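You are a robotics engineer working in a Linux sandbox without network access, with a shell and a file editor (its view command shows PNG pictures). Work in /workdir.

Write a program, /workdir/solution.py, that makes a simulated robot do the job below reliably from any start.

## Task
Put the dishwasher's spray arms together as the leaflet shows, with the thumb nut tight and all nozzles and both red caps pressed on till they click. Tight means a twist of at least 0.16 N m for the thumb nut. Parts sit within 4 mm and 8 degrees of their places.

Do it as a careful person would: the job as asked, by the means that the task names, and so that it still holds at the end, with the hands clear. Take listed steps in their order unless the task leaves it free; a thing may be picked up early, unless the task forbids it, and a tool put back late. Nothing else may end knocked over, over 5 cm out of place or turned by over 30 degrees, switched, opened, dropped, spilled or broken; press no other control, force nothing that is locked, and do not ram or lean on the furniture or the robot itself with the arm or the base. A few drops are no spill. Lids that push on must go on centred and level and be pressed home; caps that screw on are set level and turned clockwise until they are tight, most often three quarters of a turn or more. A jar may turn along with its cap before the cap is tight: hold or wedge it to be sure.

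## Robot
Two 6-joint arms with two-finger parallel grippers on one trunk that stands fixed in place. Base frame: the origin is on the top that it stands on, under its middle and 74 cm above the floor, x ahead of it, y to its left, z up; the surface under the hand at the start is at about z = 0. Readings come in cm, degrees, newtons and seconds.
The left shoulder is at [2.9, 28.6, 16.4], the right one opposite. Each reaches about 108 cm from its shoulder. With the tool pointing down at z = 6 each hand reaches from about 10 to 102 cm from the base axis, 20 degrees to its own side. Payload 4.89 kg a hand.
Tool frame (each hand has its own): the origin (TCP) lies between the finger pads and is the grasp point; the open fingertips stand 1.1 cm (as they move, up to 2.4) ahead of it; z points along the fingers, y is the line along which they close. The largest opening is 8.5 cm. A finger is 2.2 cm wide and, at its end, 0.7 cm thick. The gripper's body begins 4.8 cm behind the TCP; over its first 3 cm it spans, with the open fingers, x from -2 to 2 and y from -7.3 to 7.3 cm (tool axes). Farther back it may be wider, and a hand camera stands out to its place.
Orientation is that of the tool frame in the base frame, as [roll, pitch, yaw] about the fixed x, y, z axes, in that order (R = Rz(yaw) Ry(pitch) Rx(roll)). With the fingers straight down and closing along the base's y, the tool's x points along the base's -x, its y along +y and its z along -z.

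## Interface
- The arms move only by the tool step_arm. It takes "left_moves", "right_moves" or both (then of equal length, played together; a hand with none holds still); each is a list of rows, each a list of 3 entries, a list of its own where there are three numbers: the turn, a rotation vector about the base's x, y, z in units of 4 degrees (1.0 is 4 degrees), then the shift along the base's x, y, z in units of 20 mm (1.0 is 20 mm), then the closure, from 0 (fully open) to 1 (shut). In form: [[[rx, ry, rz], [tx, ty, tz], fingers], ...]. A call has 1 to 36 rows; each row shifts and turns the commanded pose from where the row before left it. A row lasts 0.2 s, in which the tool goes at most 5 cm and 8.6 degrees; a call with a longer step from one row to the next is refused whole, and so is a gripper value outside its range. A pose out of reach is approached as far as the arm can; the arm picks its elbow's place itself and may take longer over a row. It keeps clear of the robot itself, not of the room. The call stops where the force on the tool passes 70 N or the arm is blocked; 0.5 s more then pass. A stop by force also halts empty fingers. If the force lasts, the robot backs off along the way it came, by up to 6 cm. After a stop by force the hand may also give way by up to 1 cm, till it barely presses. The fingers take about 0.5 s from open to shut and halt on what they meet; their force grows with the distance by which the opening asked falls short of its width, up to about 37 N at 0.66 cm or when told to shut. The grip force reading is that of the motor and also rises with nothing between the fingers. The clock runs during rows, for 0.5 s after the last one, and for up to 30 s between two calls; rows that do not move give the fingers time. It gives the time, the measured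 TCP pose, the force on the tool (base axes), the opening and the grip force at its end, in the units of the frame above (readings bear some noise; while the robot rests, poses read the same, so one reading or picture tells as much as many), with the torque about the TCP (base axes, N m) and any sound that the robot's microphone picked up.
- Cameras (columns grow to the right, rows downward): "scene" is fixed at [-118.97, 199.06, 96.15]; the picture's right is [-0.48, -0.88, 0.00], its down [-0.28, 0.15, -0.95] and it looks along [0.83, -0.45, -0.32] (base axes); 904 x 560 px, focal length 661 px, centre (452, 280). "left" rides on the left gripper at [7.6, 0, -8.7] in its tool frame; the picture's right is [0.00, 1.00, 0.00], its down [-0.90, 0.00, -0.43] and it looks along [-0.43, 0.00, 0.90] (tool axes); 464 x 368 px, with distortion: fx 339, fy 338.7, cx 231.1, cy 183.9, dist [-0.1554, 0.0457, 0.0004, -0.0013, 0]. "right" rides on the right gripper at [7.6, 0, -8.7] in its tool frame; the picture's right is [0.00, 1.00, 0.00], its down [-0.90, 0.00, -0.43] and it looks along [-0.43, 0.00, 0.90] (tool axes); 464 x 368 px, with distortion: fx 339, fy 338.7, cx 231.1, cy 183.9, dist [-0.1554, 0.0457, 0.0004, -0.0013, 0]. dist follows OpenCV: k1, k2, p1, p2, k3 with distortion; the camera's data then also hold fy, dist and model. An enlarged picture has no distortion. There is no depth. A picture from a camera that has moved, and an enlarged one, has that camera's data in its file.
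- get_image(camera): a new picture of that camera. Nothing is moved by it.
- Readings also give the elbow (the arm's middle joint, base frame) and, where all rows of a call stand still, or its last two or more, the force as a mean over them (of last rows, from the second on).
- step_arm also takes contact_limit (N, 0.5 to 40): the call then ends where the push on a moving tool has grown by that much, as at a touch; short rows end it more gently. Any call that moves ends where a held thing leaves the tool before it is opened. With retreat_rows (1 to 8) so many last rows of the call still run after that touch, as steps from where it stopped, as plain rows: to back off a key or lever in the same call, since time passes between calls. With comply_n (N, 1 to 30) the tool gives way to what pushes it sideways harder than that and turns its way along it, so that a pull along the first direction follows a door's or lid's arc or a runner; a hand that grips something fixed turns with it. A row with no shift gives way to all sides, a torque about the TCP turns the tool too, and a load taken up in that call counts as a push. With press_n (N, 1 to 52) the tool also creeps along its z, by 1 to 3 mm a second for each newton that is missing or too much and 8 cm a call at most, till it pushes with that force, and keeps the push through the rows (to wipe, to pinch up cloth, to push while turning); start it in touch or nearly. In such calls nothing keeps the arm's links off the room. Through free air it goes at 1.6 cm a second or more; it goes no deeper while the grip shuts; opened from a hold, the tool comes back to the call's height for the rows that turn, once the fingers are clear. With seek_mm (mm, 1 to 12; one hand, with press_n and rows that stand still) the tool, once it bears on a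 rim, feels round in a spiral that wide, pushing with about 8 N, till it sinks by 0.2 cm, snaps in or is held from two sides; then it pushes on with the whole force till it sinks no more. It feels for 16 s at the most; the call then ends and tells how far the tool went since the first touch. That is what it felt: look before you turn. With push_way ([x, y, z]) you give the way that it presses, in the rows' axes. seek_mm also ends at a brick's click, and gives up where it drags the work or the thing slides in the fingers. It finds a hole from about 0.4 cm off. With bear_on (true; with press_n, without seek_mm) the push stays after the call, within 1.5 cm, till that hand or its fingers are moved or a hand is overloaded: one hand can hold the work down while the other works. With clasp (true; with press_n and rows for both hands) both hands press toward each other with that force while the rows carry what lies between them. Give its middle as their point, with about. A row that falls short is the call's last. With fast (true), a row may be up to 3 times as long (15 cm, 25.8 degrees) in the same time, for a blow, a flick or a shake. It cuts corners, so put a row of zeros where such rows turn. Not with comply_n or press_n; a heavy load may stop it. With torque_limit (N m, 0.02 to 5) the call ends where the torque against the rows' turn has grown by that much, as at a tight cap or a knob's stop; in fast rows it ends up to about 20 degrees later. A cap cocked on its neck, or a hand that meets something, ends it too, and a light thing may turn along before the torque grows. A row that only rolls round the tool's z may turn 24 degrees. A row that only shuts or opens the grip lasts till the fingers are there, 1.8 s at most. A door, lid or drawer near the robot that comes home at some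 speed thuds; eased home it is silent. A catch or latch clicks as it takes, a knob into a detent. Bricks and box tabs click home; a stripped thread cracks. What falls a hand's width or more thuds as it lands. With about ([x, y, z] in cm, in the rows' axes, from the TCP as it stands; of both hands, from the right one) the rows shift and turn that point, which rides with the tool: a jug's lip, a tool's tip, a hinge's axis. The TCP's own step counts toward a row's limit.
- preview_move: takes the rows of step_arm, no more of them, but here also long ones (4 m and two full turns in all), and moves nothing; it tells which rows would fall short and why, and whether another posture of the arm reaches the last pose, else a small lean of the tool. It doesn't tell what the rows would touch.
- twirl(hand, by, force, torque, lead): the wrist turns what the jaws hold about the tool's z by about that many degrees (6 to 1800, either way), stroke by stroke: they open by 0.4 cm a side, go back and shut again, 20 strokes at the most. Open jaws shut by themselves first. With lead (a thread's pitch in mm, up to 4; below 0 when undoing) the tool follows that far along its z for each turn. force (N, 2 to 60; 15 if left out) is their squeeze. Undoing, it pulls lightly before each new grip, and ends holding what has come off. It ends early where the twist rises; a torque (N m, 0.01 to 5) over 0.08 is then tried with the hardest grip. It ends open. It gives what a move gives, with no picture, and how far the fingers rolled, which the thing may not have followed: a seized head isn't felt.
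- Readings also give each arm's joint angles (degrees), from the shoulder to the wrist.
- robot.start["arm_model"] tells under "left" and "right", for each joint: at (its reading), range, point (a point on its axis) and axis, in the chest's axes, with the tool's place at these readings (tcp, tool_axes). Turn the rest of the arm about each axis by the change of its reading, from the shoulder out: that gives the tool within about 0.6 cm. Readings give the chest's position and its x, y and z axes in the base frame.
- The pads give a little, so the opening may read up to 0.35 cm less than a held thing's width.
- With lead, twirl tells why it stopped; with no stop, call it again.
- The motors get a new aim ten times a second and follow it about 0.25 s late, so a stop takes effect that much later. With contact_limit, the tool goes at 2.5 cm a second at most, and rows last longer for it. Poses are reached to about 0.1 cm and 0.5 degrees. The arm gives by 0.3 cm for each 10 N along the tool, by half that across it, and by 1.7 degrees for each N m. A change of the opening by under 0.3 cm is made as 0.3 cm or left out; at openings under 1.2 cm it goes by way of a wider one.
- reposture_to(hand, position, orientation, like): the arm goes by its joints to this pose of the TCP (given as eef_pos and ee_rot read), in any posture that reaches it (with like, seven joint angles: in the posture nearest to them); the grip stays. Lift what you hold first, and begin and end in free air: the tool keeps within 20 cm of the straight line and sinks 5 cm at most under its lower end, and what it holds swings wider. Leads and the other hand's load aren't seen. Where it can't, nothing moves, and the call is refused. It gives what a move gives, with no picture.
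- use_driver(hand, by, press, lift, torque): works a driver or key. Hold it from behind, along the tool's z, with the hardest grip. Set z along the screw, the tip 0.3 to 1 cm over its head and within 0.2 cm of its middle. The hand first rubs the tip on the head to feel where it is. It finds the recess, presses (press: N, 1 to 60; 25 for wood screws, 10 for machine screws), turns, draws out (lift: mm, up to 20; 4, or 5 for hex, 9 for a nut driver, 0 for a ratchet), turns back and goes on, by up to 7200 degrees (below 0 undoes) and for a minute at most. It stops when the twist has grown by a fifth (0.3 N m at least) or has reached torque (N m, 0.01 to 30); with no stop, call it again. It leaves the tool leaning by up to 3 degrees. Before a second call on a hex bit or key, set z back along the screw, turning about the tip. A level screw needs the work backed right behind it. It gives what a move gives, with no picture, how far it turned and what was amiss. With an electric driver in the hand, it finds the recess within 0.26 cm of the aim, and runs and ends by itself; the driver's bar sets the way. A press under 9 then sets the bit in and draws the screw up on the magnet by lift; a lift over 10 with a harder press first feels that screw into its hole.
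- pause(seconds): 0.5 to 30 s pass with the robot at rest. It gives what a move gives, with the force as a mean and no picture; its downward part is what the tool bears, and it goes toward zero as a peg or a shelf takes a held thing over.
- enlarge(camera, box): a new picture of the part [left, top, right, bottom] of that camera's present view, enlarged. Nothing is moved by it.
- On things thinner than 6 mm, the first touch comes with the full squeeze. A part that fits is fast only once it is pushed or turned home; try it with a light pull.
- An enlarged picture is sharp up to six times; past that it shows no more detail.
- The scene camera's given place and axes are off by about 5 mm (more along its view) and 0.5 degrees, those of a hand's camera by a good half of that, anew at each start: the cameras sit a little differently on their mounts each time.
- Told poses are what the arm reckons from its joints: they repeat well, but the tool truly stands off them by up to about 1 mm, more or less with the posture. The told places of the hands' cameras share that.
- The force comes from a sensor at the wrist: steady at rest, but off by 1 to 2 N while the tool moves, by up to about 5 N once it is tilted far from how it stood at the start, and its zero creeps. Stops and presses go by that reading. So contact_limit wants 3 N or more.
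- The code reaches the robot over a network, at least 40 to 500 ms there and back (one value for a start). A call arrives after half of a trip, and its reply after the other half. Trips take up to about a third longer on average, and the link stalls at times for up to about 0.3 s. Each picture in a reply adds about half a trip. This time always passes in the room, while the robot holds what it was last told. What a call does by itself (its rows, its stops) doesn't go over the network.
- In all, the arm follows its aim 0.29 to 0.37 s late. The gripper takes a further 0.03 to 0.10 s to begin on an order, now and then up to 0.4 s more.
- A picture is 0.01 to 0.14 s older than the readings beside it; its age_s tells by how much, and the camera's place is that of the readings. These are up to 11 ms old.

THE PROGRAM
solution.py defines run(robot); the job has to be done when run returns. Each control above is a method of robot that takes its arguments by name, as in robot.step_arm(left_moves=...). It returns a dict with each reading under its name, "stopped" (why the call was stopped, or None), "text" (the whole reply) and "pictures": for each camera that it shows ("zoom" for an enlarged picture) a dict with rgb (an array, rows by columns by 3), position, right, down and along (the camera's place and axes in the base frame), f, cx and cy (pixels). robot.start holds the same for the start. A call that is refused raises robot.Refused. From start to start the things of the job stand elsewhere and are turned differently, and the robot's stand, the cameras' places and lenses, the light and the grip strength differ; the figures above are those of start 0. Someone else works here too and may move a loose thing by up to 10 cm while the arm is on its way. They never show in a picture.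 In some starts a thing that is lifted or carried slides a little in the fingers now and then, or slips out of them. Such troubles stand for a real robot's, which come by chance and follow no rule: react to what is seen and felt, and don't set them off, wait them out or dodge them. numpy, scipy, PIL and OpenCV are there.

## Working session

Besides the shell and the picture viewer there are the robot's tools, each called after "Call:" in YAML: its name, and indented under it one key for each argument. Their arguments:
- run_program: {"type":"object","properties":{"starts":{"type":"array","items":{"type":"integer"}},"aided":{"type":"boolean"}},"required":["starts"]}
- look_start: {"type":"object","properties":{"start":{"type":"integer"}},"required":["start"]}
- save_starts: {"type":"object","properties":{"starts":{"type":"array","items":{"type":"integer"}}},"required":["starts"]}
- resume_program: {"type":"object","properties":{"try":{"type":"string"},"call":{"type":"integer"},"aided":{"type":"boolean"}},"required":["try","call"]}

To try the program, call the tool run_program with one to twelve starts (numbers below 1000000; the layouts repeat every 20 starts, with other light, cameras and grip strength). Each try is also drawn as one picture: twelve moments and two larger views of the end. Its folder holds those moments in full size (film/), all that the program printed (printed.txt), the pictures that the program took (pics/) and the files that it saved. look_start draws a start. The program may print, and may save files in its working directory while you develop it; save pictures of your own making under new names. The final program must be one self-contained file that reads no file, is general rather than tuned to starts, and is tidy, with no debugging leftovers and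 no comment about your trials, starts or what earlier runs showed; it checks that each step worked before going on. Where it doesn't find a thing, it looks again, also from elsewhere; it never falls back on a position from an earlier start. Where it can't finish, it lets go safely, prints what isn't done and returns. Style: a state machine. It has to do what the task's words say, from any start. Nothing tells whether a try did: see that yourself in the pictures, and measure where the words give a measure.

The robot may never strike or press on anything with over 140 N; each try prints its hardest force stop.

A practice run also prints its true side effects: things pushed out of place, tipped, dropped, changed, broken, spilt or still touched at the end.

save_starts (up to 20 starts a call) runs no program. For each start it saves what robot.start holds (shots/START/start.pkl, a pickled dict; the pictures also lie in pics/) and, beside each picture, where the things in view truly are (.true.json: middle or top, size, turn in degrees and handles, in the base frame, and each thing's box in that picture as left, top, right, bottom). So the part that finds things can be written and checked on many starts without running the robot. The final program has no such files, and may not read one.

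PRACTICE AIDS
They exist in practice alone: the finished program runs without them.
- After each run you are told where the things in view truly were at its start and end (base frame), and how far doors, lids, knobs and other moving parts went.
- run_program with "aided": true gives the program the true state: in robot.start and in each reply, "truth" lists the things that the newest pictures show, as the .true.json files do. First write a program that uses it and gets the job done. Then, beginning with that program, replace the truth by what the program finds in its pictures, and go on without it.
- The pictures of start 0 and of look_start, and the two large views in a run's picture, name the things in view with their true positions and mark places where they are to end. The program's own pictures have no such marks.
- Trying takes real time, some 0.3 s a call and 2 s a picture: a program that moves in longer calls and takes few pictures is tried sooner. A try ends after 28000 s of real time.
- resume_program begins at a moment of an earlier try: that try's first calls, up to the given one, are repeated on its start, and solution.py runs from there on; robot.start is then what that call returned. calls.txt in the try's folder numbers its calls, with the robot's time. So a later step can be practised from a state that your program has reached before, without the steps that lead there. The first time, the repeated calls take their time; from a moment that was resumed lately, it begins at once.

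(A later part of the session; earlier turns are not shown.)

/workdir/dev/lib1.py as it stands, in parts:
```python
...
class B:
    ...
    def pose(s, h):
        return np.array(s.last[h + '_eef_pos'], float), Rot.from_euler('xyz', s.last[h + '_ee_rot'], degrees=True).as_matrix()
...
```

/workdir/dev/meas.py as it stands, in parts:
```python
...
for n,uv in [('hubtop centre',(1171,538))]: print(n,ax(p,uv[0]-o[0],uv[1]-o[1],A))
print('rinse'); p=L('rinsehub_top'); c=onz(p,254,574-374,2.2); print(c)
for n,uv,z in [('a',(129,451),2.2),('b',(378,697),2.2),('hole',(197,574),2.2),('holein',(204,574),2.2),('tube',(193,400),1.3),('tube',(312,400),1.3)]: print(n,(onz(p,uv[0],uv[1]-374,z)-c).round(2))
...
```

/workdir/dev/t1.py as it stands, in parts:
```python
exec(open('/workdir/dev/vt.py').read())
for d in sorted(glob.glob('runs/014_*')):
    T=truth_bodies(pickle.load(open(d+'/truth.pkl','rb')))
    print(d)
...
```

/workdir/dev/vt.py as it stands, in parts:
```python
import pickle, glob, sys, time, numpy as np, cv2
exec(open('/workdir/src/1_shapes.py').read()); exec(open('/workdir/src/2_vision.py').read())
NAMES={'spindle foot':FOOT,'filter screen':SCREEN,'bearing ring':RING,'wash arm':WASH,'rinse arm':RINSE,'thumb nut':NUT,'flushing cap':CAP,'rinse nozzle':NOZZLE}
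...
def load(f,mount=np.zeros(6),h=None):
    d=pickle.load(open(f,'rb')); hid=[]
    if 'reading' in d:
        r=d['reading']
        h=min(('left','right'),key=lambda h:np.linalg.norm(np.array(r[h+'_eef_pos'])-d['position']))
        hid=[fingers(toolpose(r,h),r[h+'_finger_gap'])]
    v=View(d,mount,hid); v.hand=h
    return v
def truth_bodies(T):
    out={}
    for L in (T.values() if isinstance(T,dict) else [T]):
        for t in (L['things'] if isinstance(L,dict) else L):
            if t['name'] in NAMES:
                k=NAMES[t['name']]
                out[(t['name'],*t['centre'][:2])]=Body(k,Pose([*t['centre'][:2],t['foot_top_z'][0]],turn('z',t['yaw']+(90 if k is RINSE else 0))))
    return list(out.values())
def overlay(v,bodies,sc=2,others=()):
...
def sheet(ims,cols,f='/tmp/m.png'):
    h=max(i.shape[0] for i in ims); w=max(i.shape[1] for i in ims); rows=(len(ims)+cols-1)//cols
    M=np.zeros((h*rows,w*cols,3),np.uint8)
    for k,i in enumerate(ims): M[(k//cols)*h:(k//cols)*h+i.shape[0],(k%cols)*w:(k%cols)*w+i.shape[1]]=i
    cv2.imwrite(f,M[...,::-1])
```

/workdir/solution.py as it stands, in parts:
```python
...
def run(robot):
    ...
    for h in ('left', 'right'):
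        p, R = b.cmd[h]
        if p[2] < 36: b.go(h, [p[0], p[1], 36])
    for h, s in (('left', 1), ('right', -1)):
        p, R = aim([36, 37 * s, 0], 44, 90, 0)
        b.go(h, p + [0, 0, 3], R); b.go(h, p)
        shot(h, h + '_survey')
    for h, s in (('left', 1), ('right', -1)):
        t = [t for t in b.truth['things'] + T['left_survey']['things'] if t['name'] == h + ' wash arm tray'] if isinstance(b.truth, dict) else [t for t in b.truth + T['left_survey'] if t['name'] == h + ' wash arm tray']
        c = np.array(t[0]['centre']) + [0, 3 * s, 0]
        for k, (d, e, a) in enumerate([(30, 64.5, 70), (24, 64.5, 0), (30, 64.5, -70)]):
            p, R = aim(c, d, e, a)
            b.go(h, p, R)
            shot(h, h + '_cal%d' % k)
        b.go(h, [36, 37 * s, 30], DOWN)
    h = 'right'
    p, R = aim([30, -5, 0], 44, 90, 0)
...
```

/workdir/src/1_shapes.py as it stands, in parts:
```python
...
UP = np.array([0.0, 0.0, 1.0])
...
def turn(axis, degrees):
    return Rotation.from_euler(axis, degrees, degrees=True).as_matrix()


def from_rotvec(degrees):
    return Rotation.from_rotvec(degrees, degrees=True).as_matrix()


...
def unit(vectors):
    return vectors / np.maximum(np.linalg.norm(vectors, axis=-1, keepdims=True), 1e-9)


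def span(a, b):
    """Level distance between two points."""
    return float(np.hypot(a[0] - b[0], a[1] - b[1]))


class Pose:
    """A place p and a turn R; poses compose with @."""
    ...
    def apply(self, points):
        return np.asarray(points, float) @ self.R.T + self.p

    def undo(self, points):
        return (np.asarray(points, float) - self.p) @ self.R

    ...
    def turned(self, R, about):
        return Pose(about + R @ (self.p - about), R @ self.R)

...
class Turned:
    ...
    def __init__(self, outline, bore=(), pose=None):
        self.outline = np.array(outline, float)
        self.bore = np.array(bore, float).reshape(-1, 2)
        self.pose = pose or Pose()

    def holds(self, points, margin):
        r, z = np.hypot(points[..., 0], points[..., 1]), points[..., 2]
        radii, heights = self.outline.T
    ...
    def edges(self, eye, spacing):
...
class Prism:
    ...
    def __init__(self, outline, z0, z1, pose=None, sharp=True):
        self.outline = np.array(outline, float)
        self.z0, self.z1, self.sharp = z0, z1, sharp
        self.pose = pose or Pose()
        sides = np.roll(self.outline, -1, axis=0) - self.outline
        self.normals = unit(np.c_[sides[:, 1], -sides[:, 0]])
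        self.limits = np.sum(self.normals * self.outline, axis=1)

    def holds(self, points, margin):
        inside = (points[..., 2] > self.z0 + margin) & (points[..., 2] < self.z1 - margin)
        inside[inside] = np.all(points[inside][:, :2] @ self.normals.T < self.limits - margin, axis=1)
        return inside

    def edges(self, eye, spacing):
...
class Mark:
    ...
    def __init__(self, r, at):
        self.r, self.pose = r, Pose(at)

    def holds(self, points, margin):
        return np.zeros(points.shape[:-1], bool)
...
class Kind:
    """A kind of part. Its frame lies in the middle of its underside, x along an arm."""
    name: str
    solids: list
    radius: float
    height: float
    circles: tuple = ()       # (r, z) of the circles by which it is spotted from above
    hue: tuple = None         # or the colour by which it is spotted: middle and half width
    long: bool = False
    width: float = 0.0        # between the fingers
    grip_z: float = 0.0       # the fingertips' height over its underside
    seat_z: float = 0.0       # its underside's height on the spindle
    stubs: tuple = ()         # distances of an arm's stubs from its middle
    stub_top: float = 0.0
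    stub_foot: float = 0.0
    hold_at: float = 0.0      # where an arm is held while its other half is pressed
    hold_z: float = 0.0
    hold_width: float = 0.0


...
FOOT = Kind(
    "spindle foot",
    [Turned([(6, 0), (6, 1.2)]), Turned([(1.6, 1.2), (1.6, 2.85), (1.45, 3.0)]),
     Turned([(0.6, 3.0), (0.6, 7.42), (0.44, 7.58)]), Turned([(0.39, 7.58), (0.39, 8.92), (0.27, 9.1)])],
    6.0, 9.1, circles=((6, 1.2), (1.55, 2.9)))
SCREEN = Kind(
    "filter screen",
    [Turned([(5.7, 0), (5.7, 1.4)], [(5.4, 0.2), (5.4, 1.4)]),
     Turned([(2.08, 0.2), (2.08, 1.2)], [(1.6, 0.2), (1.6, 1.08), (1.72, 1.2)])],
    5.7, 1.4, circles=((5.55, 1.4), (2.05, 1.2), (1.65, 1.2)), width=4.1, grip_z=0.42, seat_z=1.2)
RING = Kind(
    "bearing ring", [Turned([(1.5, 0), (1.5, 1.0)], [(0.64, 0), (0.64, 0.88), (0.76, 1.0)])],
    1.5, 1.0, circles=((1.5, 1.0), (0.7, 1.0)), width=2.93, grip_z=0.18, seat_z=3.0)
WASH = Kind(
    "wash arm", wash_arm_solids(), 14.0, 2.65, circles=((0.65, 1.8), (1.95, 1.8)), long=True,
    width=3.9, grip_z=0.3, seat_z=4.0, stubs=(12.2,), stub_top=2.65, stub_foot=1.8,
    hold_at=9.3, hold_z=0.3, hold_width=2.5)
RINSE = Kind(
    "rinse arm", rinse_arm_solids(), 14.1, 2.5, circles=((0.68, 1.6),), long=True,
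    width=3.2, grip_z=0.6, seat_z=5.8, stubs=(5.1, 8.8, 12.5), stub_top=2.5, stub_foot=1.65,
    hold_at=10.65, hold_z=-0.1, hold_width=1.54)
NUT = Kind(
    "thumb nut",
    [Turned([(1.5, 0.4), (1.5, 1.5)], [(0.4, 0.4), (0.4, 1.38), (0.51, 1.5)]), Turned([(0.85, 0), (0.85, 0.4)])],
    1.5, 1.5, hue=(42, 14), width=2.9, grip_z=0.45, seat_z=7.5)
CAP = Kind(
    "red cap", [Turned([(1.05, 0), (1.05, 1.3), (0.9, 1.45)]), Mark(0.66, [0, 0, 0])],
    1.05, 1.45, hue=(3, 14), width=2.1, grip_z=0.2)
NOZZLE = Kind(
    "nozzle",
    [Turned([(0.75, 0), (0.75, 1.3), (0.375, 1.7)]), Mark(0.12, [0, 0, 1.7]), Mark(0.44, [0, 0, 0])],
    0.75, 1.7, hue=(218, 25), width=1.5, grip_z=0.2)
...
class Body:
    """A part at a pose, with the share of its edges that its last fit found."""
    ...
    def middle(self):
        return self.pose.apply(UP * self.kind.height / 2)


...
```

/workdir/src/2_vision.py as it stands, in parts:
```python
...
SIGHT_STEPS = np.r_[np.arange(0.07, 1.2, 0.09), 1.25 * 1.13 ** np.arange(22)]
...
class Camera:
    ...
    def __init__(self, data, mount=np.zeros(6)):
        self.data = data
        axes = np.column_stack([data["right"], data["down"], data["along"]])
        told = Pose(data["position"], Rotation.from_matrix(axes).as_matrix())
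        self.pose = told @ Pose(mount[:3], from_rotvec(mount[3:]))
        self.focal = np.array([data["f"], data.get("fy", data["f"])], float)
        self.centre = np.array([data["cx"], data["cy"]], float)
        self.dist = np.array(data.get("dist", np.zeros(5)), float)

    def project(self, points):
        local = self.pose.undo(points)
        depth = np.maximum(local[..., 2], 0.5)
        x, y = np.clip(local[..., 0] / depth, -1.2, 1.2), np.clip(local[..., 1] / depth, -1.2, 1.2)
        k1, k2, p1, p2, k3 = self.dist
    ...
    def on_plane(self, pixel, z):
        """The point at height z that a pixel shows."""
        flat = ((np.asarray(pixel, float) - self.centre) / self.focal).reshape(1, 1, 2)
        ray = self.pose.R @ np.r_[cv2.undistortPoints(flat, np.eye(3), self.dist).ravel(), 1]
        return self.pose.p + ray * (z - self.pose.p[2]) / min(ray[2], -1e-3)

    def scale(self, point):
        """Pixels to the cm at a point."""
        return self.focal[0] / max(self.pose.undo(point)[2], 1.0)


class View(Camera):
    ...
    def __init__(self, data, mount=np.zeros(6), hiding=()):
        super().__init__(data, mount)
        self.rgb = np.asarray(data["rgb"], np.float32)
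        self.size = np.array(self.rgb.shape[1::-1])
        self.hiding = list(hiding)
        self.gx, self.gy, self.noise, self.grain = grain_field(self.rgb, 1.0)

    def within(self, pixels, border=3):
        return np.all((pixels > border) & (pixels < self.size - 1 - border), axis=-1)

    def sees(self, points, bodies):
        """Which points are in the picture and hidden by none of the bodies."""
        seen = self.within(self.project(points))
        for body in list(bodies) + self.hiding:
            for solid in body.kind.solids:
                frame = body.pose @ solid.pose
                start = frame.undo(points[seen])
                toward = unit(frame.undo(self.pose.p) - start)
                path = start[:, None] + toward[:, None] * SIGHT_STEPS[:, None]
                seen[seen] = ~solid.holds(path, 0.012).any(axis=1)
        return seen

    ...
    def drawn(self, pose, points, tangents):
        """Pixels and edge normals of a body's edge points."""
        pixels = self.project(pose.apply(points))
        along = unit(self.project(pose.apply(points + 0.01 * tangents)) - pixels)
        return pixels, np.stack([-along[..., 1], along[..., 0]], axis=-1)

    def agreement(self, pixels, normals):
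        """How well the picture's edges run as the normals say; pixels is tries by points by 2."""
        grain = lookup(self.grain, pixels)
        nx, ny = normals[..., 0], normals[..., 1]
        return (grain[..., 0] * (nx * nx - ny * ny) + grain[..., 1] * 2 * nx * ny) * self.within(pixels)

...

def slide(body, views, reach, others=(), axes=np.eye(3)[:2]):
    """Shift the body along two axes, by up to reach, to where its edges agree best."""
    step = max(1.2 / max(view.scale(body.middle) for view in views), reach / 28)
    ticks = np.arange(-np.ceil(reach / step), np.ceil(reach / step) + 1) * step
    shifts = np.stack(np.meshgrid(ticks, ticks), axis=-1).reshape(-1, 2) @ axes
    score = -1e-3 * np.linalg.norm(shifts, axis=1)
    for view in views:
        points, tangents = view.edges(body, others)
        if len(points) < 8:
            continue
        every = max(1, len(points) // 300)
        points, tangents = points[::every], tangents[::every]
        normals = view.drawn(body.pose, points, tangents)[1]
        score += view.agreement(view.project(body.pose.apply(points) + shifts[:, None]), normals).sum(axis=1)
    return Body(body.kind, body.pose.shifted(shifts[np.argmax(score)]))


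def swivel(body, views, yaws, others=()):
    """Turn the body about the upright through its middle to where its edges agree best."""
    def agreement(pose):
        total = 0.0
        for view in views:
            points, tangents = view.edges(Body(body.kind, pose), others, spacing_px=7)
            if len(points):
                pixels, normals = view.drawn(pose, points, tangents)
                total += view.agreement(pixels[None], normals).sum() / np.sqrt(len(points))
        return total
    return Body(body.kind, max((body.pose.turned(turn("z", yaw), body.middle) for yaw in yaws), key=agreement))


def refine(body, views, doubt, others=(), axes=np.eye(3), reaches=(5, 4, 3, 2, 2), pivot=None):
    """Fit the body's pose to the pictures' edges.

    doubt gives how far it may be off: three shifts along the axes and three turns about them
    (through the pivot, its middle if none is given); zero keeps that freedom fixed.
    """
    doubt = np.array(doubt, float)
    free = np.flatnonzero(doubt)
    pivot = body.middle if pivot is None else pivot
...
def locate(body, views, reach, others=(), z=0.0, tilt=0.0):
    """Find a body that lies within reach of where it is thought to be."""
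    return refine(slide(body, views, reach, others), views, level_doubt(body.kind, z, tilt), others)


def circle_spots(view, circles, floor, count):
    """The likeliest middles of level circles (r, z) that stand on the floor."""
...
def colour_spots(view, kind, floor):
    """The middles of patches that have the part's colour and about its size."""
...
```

```bash
cd /workdir && python - <<'E'
s=open('src/2_vision.py').read()
s=s.replace('''        self.data = data
        axes = np.column_stack([data["right"], data["down"], data["along"]])
        told = Pose(data["position"], Rotation.from_matrix(axes).as_matrix())
        self.pose = told @ Pose(mount[:3], from_rotvec(mount[3:]))
        self.focal = np.array([data["f"], data.get("fy", data["f"])], float)
        self.centre = np.array([data["cx"], data["cy"]], float)
        self.dist = np.array(data.get("dist", np.zeros(5)), float)
''','''        axes = np.column_stack([data["right"], data["down"], data["along"]])
        self.told = Pose(data["position"], Rotation.from_matrix(axes).as_matrix())
        self.size = np.array(data["rgb"].shape[1::-1])
        self.focal = np.array([data["f"], data.get("fy", data["f"])], float)
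        self.centre = np.array([data["cx"], data["cy"]], float)
        self.dist = np.array(data.get("dist", np.zeros(5)), float)
        self.remount(mount)

    def remount(self, mount):
        self.pose = self.told @ Pose(mount[:3], from_rotvec(mount[3:]))
''')
s=s.replace('''        self.size = np.array(self.rgb.shape[1::-1])
''','')
s=s.replace('''                start = frame.undo(points[seen])
                toward = unit(frame.undo(self.pose.p) - start)
                path = start[:, None] + toward[:, None] * SIGHT_STEPS[:, None]
                seen[seen] = ~solid.holds(path, 0.012).any(axis=1)
''','''                start = frame.undo(points)
                toward = unit(frame.undo(self.pose.p) - start)
                near = seen & (np.linalg.norm(np.cross(solid.middle - start, toward), axis=1) < solid.reach)
                path = start[near, None] + toward[near, None] * SIGHT_STEPS[:, None]
                seen[near] = ~solid.holds(path, 0.012).any(axis=1)
''')
a=s.index('def swivel'); b=s.index('def refine')
s=s[:a]+'''def swivel(body, views, yaws, others=()):
    """Turn the body about the upright through its middle to where its edges agree best."""
    poses = [body.pose.turned(turn("z", yaw), body.middle) for yaw in yaws]
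    score = np.zeros(len(poses))
    for first in range(0, len(poses), 15):
        group = poses[first:first + 15]
        for view in views:
            points, tangents = view.edges(Body(body.kind, group[len(group) // 2]), others, spacing_px=6)
            if len(points):
                pixels, normals = map(np.array, zip(*[view.drawn(pose, points, tangents) for pose in group]))
                score[first:first + 15] += view.agreement(pixels, normals).sum(axis=1) / np.sqrt(len(points))
    return Body(body.kind, poses[np.argmax(score)])


'''+s[b:]
s+='''

def sight(view, kind, floor):
    """The parts of a kind that a picture from above shows, the likeliest first."""
    spots = colour_spots(view, kind, floor) if kind.hue else circle_spots(view, kind.circles, floor, kind.spots)
    bodies = [Body(kind, Pose([spot[0], spot[1], floor])) for spot in spots]
    if kind.long:
        bodies = [swivel(body, [view], np.arange(0, 180, 2)) for body in bodies]
    bodies = [locate(body, [view], 0.5) for body in bodies]
    return sorted((body for body in bodies if body.match > kind.match), key=lambda body: -body.match)


def calibrate(views, bodies):
    """How the camera truly sits on its mount, from several views of parts that lie still."""
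    mount, mount_doubt = np.zeros(6), np.array([0.3, 0.3, 0.3, 0.4, 0.4, 0.4])
    marks = [np.array([[x, 0, body.kind.height / 2] for r in (0, *body.kind.stubs[-1:]) for x in {r, -r}])
             for body in bodies]
    places = [body.pose.apply(mark) for body, mark in zip(bodies, marks)]
    starts = np.cumsum([0] + [len(mark) for mark in marks])
    points = np.vstack(places)
    for reach in (1.0, 0.3):
        sightings = []
        for view in views:
            numbers, pixels = [], []
            for body, mark, first in zip(bodies, marks, starts):
                found = locate(body, [view], reach)
                for number, pixel in enumerate(view.project(found.pose.apply(mark)), first):
                    if found.match > body.kind.match and view.within(pixel, 10):
                        numbers.append(number)
                        pixels.append(pixel)
            sightings.append((view, numbers, np.reshape(pixels, (-1, 2))))

        def misses(guess):
            moved = points + np.c_[guess[6:].reshape(-1, 2), np.zeros(len(points))]
            found = [0.3 * guess[:6] / mount_doubt, 0.1 * guess[6:]]
            for view, numbers, pixels in sightings:
                view.remount(guess[:6])
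                found.append((view.project(moved[numbers]) - pixels).ravel())
            return np.concatenate(found)

        mount = least_squares(misses, np.r_[mount, np.zeros(2 * len(points))], loss="cauchy", f_scale=0.7).x[:6]
        for view in views:
            view.remount(mount)
        bodies = [locate(body, views, 0.8) for body in bodies]
    return mount, bodies
'''
open('src/2_vision.py','w').write(s)
s=open('src/1_shapes.py').read()
s=s.replace('''        self.bore = np.array(bore, float).reshape(-1, 2)
        self.pose = pose or Pose()
''','''        self.bore = np.array(bore, float).reshape(-1, 2)
        self.pose = pose or Pose()
        self.middle = UP * self.outline[[0, -1], 1].mean()
        self.reach = np.linalg.norm(self.outline - [0, self.middle[2]], axis=1).max()
''')
s=s.replace('''        self.limits = np.sum(self.normals * self.outline, axis=1)
''','''        self.limits = np.sum(self.normals * self.outline, axis=1)
        self.middle = np.r_[self.outline.mean(axis=0), (z0 + z1) / 2]
        self.reach = np.hypot(np.linalg.norm(self.outline - self.middle[:2], axis=1).max(), (z1 - z0) / 2)
''')
s=s.replace('''        self.r, self.pose = r, Pose(at)
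''','''        self.r, self.pose = r, Pose(at)
        self.middle, self.reach = np.zeros(3), 0.0
''')
s=s.replace('''    long: bool = False
''','''    spots: int = 5            # how many of the likeliest circles are tried
    match: float = 0.3        # the share of its edges that has to be found
    long: bool = False
''')
s=s.replace('''14.1, 2.5, circles=((0.68, 1.6),), long=True,''','''14.1, 2.5, circles=((0.68, 1.6),), spots=16, match=0.22, long=True,''')
open('src/1_shapes.py','w').write(s)
E
cat > dev/t2.py <<'E'
exec(open('/workdir/dev/vt.py').read())
np.set_printoptions(precision=2,suppress=True,linewidth=200)
M={}
for d in sorted(glob.glob('runs/014_*')):
    T=truth_bodies(pickle.load(open(d+'/truth.pkl','rb')))
    for h in ('left','right'):
        t0=time.time()
        V=[load(d+'/%s_%s.pkl'%(h,n)) for n in ('survey','cal0','cal1','cal2')]
        B=[]
        for k,n in ((SCREEN,1),(RING,1),(WASH,1),(CAP,2)) if h=='left' else ((RINSE,1),(NUT,1),(NOZZLE,6)):
            B+=sight(V[0],k,.4)[:n]
        t1=time.time()
        m,B=calibrate(V,B); M[d,h]=(m,[(b.kind.name,b.pose.p,b.pose.R) for b in B])
        E=np.array([b.pose.p[:2]-min((t for t in T if t.kind is b.kind),key=lambda t:span(t.pose.p,b.pose.p)).pose.p[:2] for b in B])
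        print(d[-2:],h[0],m,'n',len(B),'err',E.mean(0),E.std(0),'match',np.array([b.match for b in B]),'%.1f %.1f'%(t1-t0,time.time()-t1))
pickle.dump(M,open('/tmp/mounts.pkl','wb'))
E
python dev/t2.py
```

```text
20 l [ 0.01  0.11  0.03 -0.29  0.14  0.46] n 5 err [-0.01  0.13] [0.04 0.05] match [0.67 0.8  0.72 0.83 0.75] 0.9 1.5
20 r [-0.09 -0.17  0.11 -0.13 -0.12  0.1 ] n 8 err [ 0.01 -0.07] [0.01 0.07] match [0.33 0.89 0.75 0.71 0.77 0.72 0.73 0.76] 1.2 1.6
21 l [-0.03  0.09  0.01 -0.05  0.35 -0.44] n 5 err [ 0.02 -0.11] [0.04 0.08] match [0.66 0.8  0.7  0.8  0.81] 0.8 1.4
21 r [-0.23  0.13 -0.27 -0.37  0.21 -0.07] n 8 err [-0.01 -0.05] [0.03 0.03] match [0.53 0.88 0.75 0.75 0.75 0.73 0.73 0.75] 1.2 1.6
22 l [ 0.19  0.3  -0.19 -0.03 -0.46  0.22] n 5 err [0.03 0.38] [0.06 0.08] match [0.56 0.76 0.66 0.76 0.7 ] 0.8 1.4
22 r [-0.46  0.05  0.29  0.14  0.34 -0.2 ] n 8 err [ 0.   -0.01] [0.03 0.02] match [0.47 0.82 0.77 0.75 0.76 0.77 0.78 0.74] 1.2 1.6
23 l [-0.25  0.09  0.2  -0.01  0.19  0.08] n 5 err [ 0.05 -0.03] [0.04 0.01] match [0.62 0.82 0.69 0.79 0.77] 0.8 1.4
23 r [-0.23  0.16  0.23 -0.11 -0.49  0.05] n 8 err [ 0.12 -0.03] [0.01 0.02] match [0.47 0.86 0.76 0.76 0.8  0.76 0.77 0.72] 1.2 1.6
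24 l [-0.13  0.21 -0.38 -0.16  0.28 -0.22] n 5 err [ 0.05 -0.05] [0.03 0.05] match [0.62 0.8  0.65 0.8  0.8 ] 0.8 1.5
24 r [-0.06 -0.35  0.27 -0.12 -0.16  0.3 ] n 8 err [ 0.   -0.02] [0.02 0.06] match [0.34 0.86 0.75 0.71 0.73 0.7  0.73 0.68] 1.2 1.7
25 l [ 0.19  0.1   0.03 -0.35 -0.13  0.03] n 5 err [-0.09 -0.02] [0.02 0.01] match [0.66 0.78 0.74 0.74 0.82] 0.8 1.4
25 r [-0.18 -0.02  0.22  0.    0.32 -0.57] n 8 err [ 0.04 -0.12] [0.05 0.05] match [0.51 0.85 0.79 0.78 0.82 0.76 0.79 0.75] 1.2 1.6
26 l [-0.45 -0.19 -0.27 -0.19  0.09 -0.37] n 5 err [ 0.01 -0.07] [0.03 0.02] match [0.61 0.76 0.66 0.75 0.74] 0.8 1.5
26 r [-0.19 -0.13  0.67 -0.14  0.05  0.05] n 8 err [0.22 0.08] [0.73 0.22] match [0.23 0.84 0.79 0.82 0.77 0.74 0.74 0.78] 1.3 1.7
27 l [ 0.13  0.11 -0.4  -0.43 -0.02 -0.37] n 5 err [ 0.01 -0.02] [0.03 0.03] match [0.53 0.73 0.64 0.76 0.73] 0.8 1.5
27 r [-0.43  0.19  0.69 -0.17  0.23 -0.07] n 8 err [ 0.03 -0.01] [0.02 0.03] match [0.47 0.88 0.73 0.71 0.73 0.71 0.68 0.69] 1.2 1.7
```

```bash
cd /workdir && cat > dev/t3.py <<'E'
exec(open('/workdir/dev/vt.py').read())
M=pickle.load(open('/tmp/mounts.pkl','rb')); ims=[]
for d,h in (('runs/014_start22','left'),('runs/014_start26','right')):
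    m,B=M[d,h]; B=[Body([k for k in NAMES.values() if k.name==n][0],Pose(p,R)) for n,p,R in B]
    for n in ('survey','cal0','cal1','cal2'): ims.append(overlay(load(d+'/%s_%s.pkl'%(h,n),m),B,1))
    T=truth_bodies(pickle.load(open(d+'/truth.pkl','rb')))
    print([(t.kind.name,t.pose.p[:2].tolist()) for t in T]); print([(t.kind.name,t.pose.p[:2].round(2).tolist()) for t in B])
sheet(ims,4)
E
python dev/t3.py
```

```text
[('spindle foot', [27.5, -15.4]), ('filter screen', [44.3, 35.4]), ('bearing ring', [33.4, 38.1]), ('wash arm', [37.0, 23.5]), ('rinse arm', [37.5, -31.5]), ('thumb nut', [47.5, -43.0]), ('nozzle', [39.4, -39.0]), ('nozzle', [39.4, -46.5]), ('red cap', [26.4, 38.8]), ('red cap', [26.2, 31.8]), ('nozzle', [27.0, -39.0]), ('nozzle', [27.0, -46.5]), ('nozzle', [33.2, -39.0]), ('nozzle', [33.2, -46.5])]
[('filter screen', [44.39, 35.63]), ('bearing ring', [33.44, 38.51]), ('wash arm', [36.92, 23.89]), ('red cap', [26.22, 32.24]), ('red cap', [26.45, 39.25])]
[('spindle foot', [29.9, 0.7]), ('filter screen', [46.4, 40.4]), ('bearing ring', [35.5, 43.4]), ('wash arm', [38.7, 28.8]), ('rinse arm', [37.5, -26.5]), ('thumb nut', [47.5, -38.0]), ('nozzle', [27.0, -34.0]), ('nozzle', [27.0, -41.5]), ('nozzle', [33.2, -34.0]), ('nozzle', [33.2, -41.5]), ('nozzle', [39.4, -34.0]), ('nozzle', [39.4, -41.5]), ('red cap', [28.6, 44.3]), ('red cap', [28.2, 37.3])]
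[('rinse arm', [39.64, -25.84]), ('thumb nut', [47.46, -38.01]), ('nozzle', [39.35, -41.5]), ('nozzle', [33.14, -41.51]), ('nozzle', [33.14, -33.99]), ('nozzle', [39.35, -33.99]), ('nozzle', [26.93, -33.99]), ('nozzle', [26.94, -41.5])]
```

View /tmp/m.png

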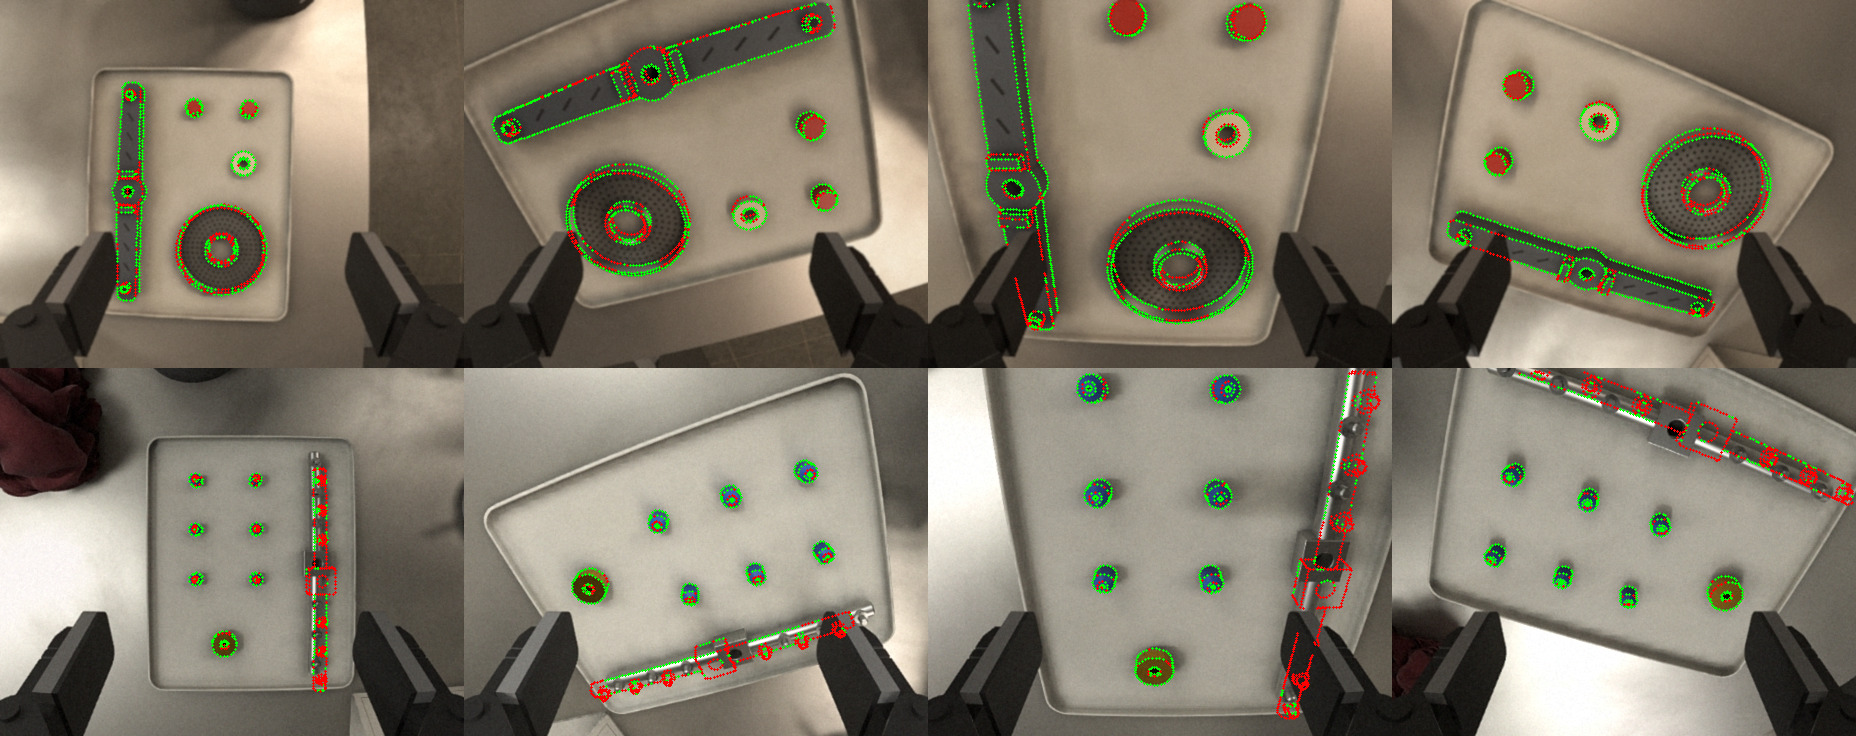

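```bash
cd /workdir && python - <<'E'
s=open('src/2_vision.py').read()
a=s.index('def slide'); b=s.index('    score = -1e-3')
s=s[:a]+'''def slide(body, views, reach, others=(), axes=np.eye(3)[:2]):
    """Shift the body along two axes, by up to reach (one or one each), to where it agrees best."""
    reach = np.broadcast_to(reach, 2)
    step = max(1.2 / max(view.scale(body.middle) for view in views), np.sqrt(reach.prod()) / 28)
    ticks = [np.arange(-count, count + 1) * step for count in np.ceil(reach / step)]
    shifts = np.stack(np.meshgrid(*ticks), axis=-1).reshape(-1, 2) @ axes
'''+s[b:]
s=s.replace('''        bodies = [swivel(body, [view], np.arange(0, 180, 2)) for body in bodies]
''','''        bodies = [swivel(body, [view], np.arange(0, 180, 2)) for body in bodies]
        bodies = [slide(body, [view], (13, 1), axes=body.pose.R.T[:2]) for body in bodies]
        bodies = [swivel(body, [view], np.arange(-7, 8)) for body in bodies]
''')
s=s.replace('''    return sorted((body for body in bodies if body.match > kind.match), key=lambda body: -body.match)
''','''    return distinct(body for body in bodies if body.match > kind.match)
''')
s=s.replace('''def sight(view''','''def distinct(bodies):
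    """The bodies by their match, less those that lie where a better one of their kind does."""
    kept = []
    for body in sorted(bodies, key=lambda body: -body.match):
        if all(other.kind is not body.kind or span(other.middle, body.middle) > body.kind.radius for other in kept):
            kept.append(body)
    return kept


def sight(view''')
open('src/2_vision.py','w').write(s)
s=open('src/1_shapes.py').read()
s=s.replace('spots=16, match=0.22','spots=10, match=0.25')
open('src/1_shapes.py','w').write(s)
E
cat > dev/t1.py <<'E'
exec(open('/workdir/dev/vt.py').read())
for d in sorted(glob.glob('runs/014_*')):
    T=truth_bodies(pickle.load(open(d+'/truth.pkl','rb')))
    print(d)
    for pic,kinds in (('left_survey',(FOOT,SCREEN,RING,WASH,RINSE,CAP,NUT,NOZZLE)),('right_survey',(FOOT,SCREEN,RING,WASH,RINSE,CAP,NUT,NOZZLE)),('mid0',(FOOT,))):
        v=load(d+'/'+pic+'.pkl'); s=''; t0=time.time()
        for k in kinds:
            r=['%s%.2f'%('*' if min(span(b.pose.p,t.pose.p) for t in T if t.kind is k)<1.2 else '',b.match) for b in sight(v,k,0 if k is FOOT else .4)]
            if r: s+=' | %s %s'%(k.name[:6],' '.join(r))
        print('  ',s,'%.1fs'%(time.time()-t0))
E
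python dev/t1.py
```

```text
runs/014_start20
    | spindl 0.52 | filter *0.57 | bearin *0.96 0.52 0.46 0.43 0.39 | wash a *0.73 | rinse  0.34 0.26 | red ca *0.88 *0.82 3.4s
    | bearin 0.72 0.59 0.55 0.54 0.42 | rinse  *0.42 | red ca 0.33 | thumb  *0.88 | nozzle *0.51 *0.50 *0.49 *0.46 *0.43 *0.42 3.3s
    | spindl *0.45 0.2s
runs/014_start21
    | spindl 0.43 | filter *0.54 | bearin *0.98 0.55 0.45 0.43 0.38 | wash a *0.69 | rinse  0.26 | red ca *0.93 *0.92 3.2s
    | spindl *0.66 | bearin 0.56 0.43 0.39 0.36 | wash a 0.47 | rinse  *0.55 | thumb  *0.88 | nozzle *0.56 *0.55 *0.54 *0.51 *0.49 *0.49 3.2s
    | spindl *0.48 0.2s
runs/014_start22
    | spindl 0.44 0.35 | filter *0.48 | bearin *1.00 0.48 0.47 0.47 0.40 | wash a *0.58 | rinse  0.31 | red ca *0.85 *0.82 3.2s
    | spindl *0.69 | bearin 0.64 0.61 0.56 0.55 0.50 | rinse  *0.37 0.29 | red ca 0.32 | thumb  *0.83 | nozzle *0.54 *0.51 *0.49 *0.49 *0.46 *0.43 3.1s
    | spindl *0.67 0.2s
runs/014_start23
    | spindl 0.52 | filter *0.51 | bearin *1.00 0.52 0.48 0.43 0.43 | wash a *0.66 | red ca *0.90 *0.90 3.3s
    | bearin 0.62 0.56 0.55 0.37 0.31 | rinse  *0.45 0.40 | thumb  *0.83 | nozzle *0.60 *0.56 *0.55 *0.55 *0.49 *0.45 3.1s
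    | spindl *0.61 0.2s
runs/014_start24
    | spindl 0.47 *0.44 | filter *0.54 0.35 | bearin *0.96 0.47 0.46 0.46 0.44 | wash a *0.61 | rinse  0.36 | red ca *0.92 *0.90 3.1s
    | bearin 0.66 0.60 0.56 0.52 0.42 | rinse  *0.39 | red ca 0.36 | thumb  *0.93 | nozzle *0.51 *0.50 *0.48 *0.46 *0.44 *0.43 3.3s
    | spindl *0.68 0.2s
runs/014_start25
    | spindl 0.42 0.37 | filter *0.53 | bearin *1.00 0.48 0.48 0.46 0.41 | wash a *0.70 | red ca *0.85 *0.82 3.3s
    | bearin 0.75 0.62 0.61 0.54 0.52 | rinse  *0.46 | red ca 0.31 0.31 | thumb  *0.80 | nozzle *0.57 *0.55 *0.54 *0.54 *0.53 *0.51 3.1s
    | spindl *0.74 0.2s
runs/014_start26
    | spindl 0.43 | filter *0.54 | bearin *0.91 0.49 0.38 0.38 | wash a *0.66 | red ca *0.85 *0.79 2.9s
    | bearin 0.70 0.63 0.59 0.53 0.45 | rinse  *0.36 | red ca 0.53 | thumb  *0.83 | nozzle *0.56 *0.54 *0.49 *0.49 *0.47 *0.43 3.3s
    | spindl *0.58 0.30 0.2s
runs/014_start27
    | spindl 0.40 0.34 | filter *0.47 0.30 | bearin *0.91 0.48 0.43 0.39 0.39 | wash a *0.58 | red ca *0.88 *0.88 3.1s
    | bearin 0.61 0.55 0.52 0.43 0.33 | wash a 0.37 | rinse  *0.48 | red ca 0.41 | thumb  *0.85 | nozzle *0.54 *0.51 *0.51 *0.46 *0.46 *0.43 3.2s
    | spindl *0.41 0.2s
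```

```bash
cd /workdir && cat > dev/t4.py <<'E'
exec(open('/workdir/dev/vt.py').read())
T=truth_bodies(pickle.load(open('runs/014_start20/truth.pkl','rb'))); ims=[]
for n,k in (('screen',SCREEN),('ring',RING),('nut',NUT),('cap',CAP),('noz',NOZZLE),('rinsehub',RINSE))[int(sys.argv[1]):int(sys.argv[2])]:
    V=[load('runs/005_start0/%s%s.pkl'%(n,s)) for s in ('','_top') if glob.glob('runs/005_start0/%s%s.pkl'%(n,s))]
    for v in V:
        c=v.on_plane(v.size/2,1)
        b=min((t for t in T if t.kind is k),key=lambda t:span(t.pose.p,c))
        b=locate(b,[v],.7,z=.3); b=locate(b,[v],.1,z=.3); print(n,b.pose.p,b.match,v.scale(b.middle))
        ims.append(overlay(v,[b],2))
sheet(ims,2)
E
python dev/t4.py 0 2
```

```text
screen [43.88394851 40.40380871  0.44301252] 0.6377358490566037 36.91088315340857
screen [44.05340378 40.19934117  0.58764069] 0.5570007651109411 32.54700498060132
ring [32.81752531 42.68842382  0.47991933] 0.8309572301425662 97.87948884251063
ring [32.98835476 42.41570386  0.61634534] 0.7584650112866818 97.85090684451775
```

View /tmp/m.png

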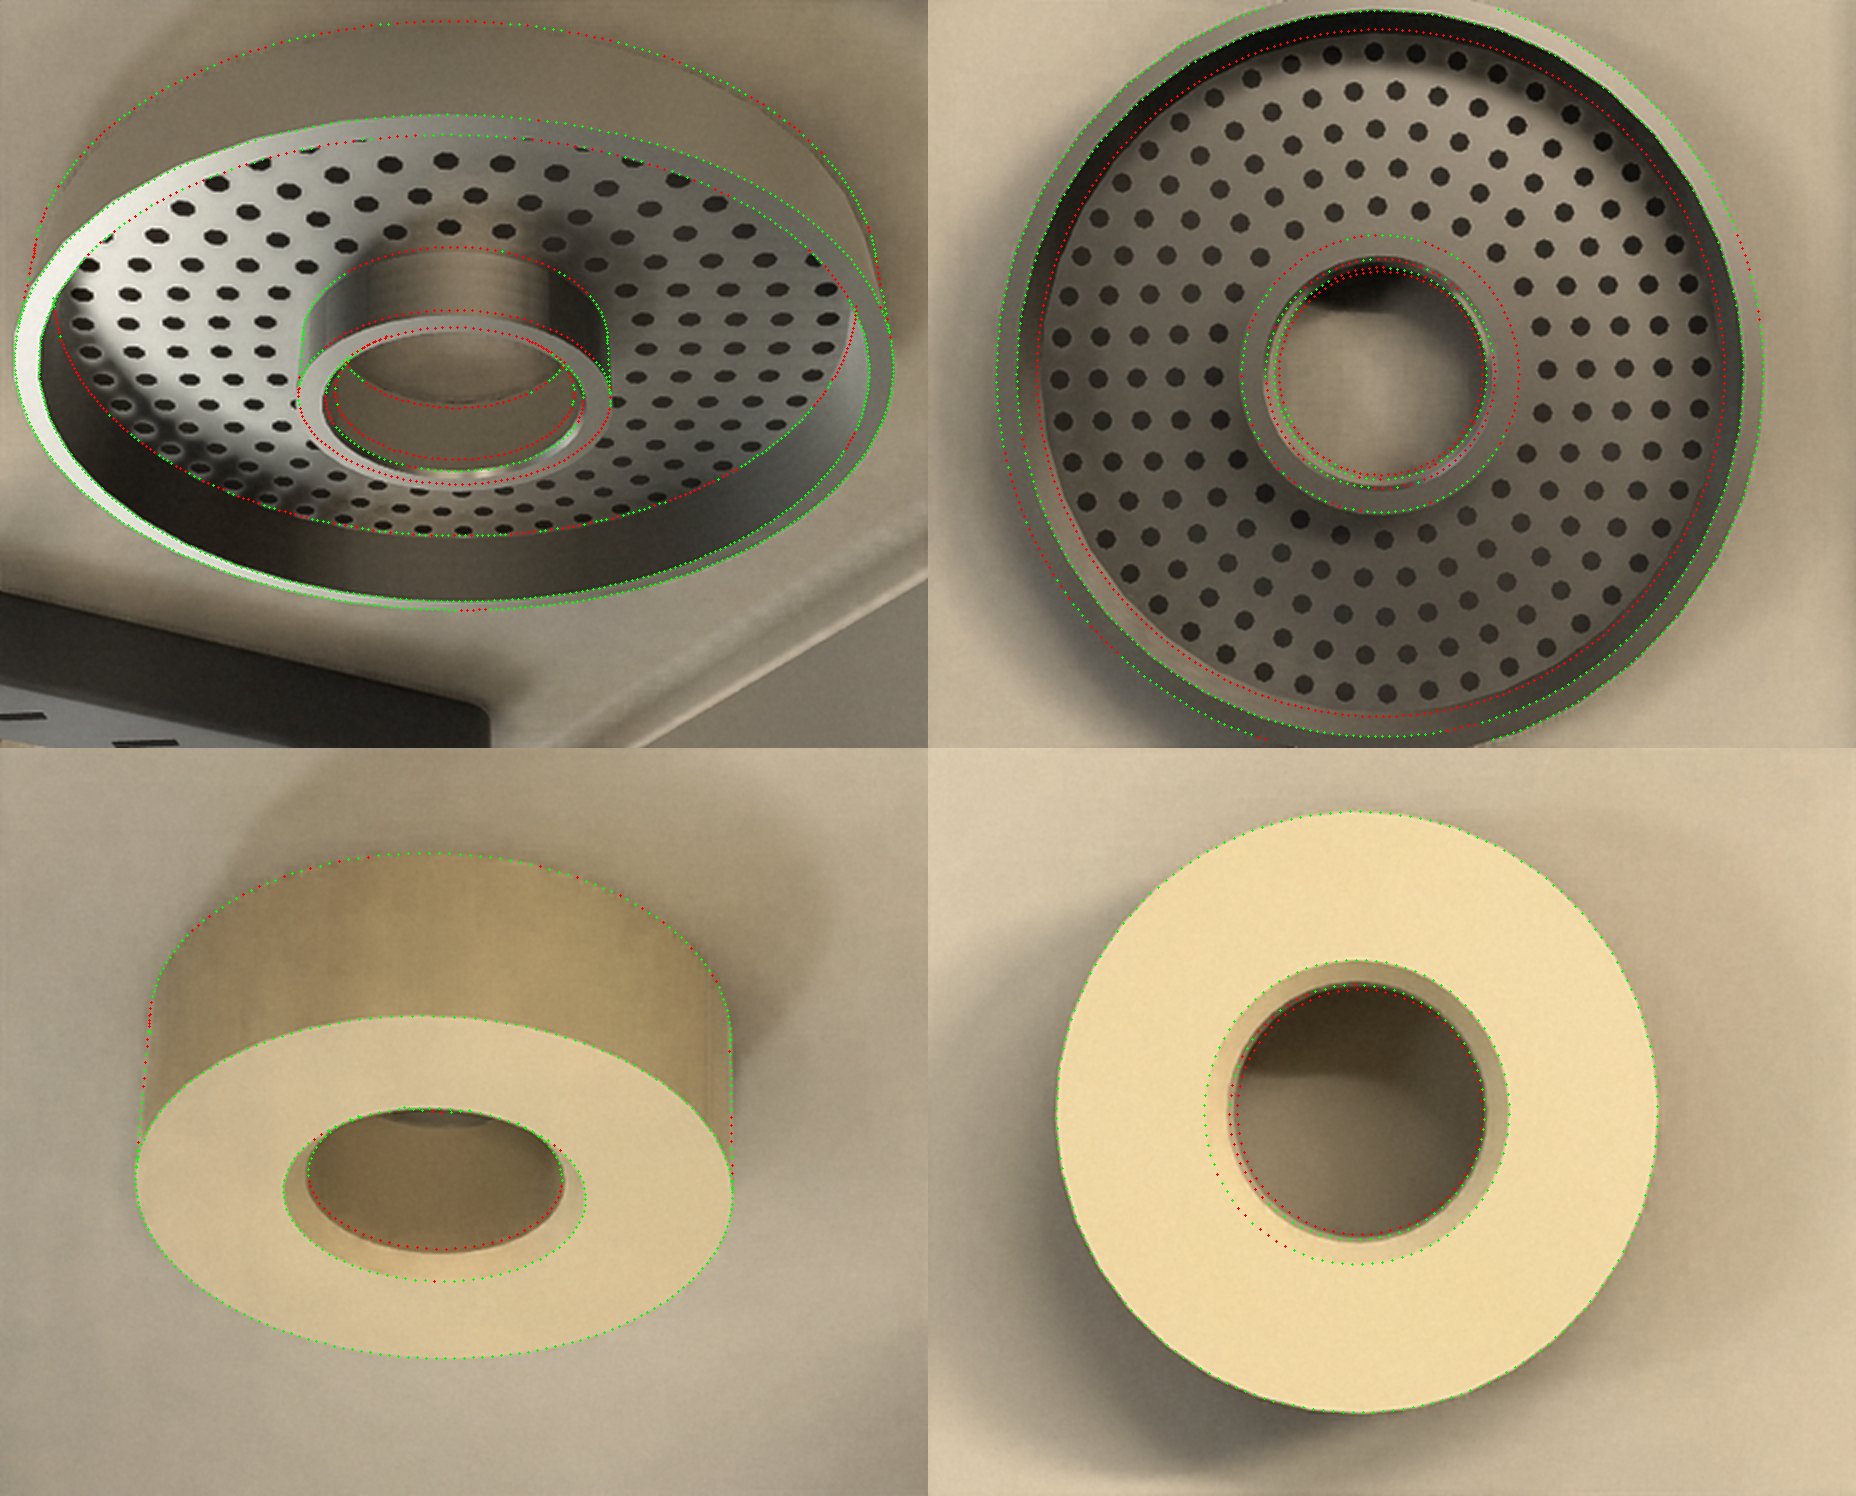

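```bash
cd /workdir && df -h . | tail -1; ls runs/014_start21/pics | head -8; cat runs/014_start21/pics/$(ls runs/014_start21/pics | grep json | tail -1); head -c 900 runs/014_start21/calls.txt; grep -h "reach" runs/*/log.txt runs/*/printed.txt | cut -c1-420 | sort -u | awk 'NR%12==1' | head -12; python - <<'E'
import pickle
d=pickle.load(open('/workdir/runs/008_start0/on_nut.pkl','rb')); print(d['reading']['stopped'], list(d['reading']))
E
```

```text
/dev/vda        252G  1.7G   80G   3% /
000_left.json
000_left.png
000_right.json
000_right.png
000_scene.json
000_scene.png
006_left.json
006_left.png
{"position": [29.75, -25.7, 27.5], "right": [-0.8657, 0.5005, 0.0037], "down": [0.4536, 0.7815, 0.4283], "along": [0.2115, 0.3725, -0.9036], "f": 672.8, "cx": 237.0, "cy": 194.0, "age_s": 0.093}1 1.3 s step_arm
2 4.3 s step_arm
3 5.2 s step_arm
4 6.1 s step_arm
5 6.2 s get_image
6 9.8 s step_arm
7 10.8 s step_arm
8 11.7 s step_arm
9 11.7 s get_image
10 14.8 s step_arm
11 15.8 s step_arm
12 15.8 s get_image
13 18.5 s step_arm
14 19.4 s step_arm
15 19.5 s get_image
16 22.1 s step_arm
17 23.1 s step_arm
18 23.1 s get_image
19 25.8 s step_arm
20 28.6 s step_arm
21 29.5 s step_arm
22 29.6 s get_image
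23 32.2 s step_arm
24 33.2 s step_arm
25 33.2 s get_image
26 35.9 s step_arm
27 36.8 s step_arm
28 36.9 s get_image
29 39.5 s step_arm
30 42.1 s step_arm
31 43.0 s step_arm
32 43.1 s get_image
33 44.7 s step_arm
34 45.7 s step_arm
35 45.7 s get_image
36 47.6 s step_arm
37 48.5 s step_arm
38 48.5 s enlarge
39 51.0 s step_arm
40 52.0 s step_arm
41 52.0 s enlarge
 l 281.1 [26.16, 36.01, 11.23] [180.0, -0.1, -179.9] F [0.1, 0.5, 0.3] T [-0.07, 0.02, 0.01] g 3.6 0.3 ["left hand out of reach, approached as far as the arm can: row 2 (row 2: the arm would meet the robot's body; short by 2.8 cm and 0.0 degrees)"]
PREV (27, 42, 3) left hand would fall short: row 2 (row 2: the arm would meet the robot's body; short by 3.6 cm and 0.0 degrees; no clear posture reaches the last pose from here; it does with the tool turned by [-11.0, 11.0, 0.0] degrees about the base axes)
{'contact_limit': 8} l 283.1 [26.18, 35.99, 11.16] [180.0, -0.1, -179.9] F [0.0, 0.5, 0.5] T [-0.06, -0.01, 0.0] g 3.6 0.1 ["left hand out of reach, approached as far as the arm can: row 1 (row 1: the arm would meet the robot's body; short by 0.4 cm and 0.0 degrees)"]
stopped in row 17 (right hand): the force on the tool changed by as much as was asked; the commanded pose now lies on the row's line, as far along as the tool got ['stopped', 'text', 'time_s', 'left_eef_pos', 'left_ee_rot', 'left_wrist_force', 'left_wrist_torque', 'left_finger_gap', 'left_grasp_force', 'left_joint angles', 'left_elbow', 'right_eef_pos', 'right_ee_rot', 'right_wrist_force', 'right_wrist_torque', 'right_finger_gap', 'right_grasp_force', 'right_joint angles', 'right_elbow', "right joints allow a turn about the tool's z of", 'chest position', 'chest axes', 'stopped in row 17 (right hand)', 'truth']
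```

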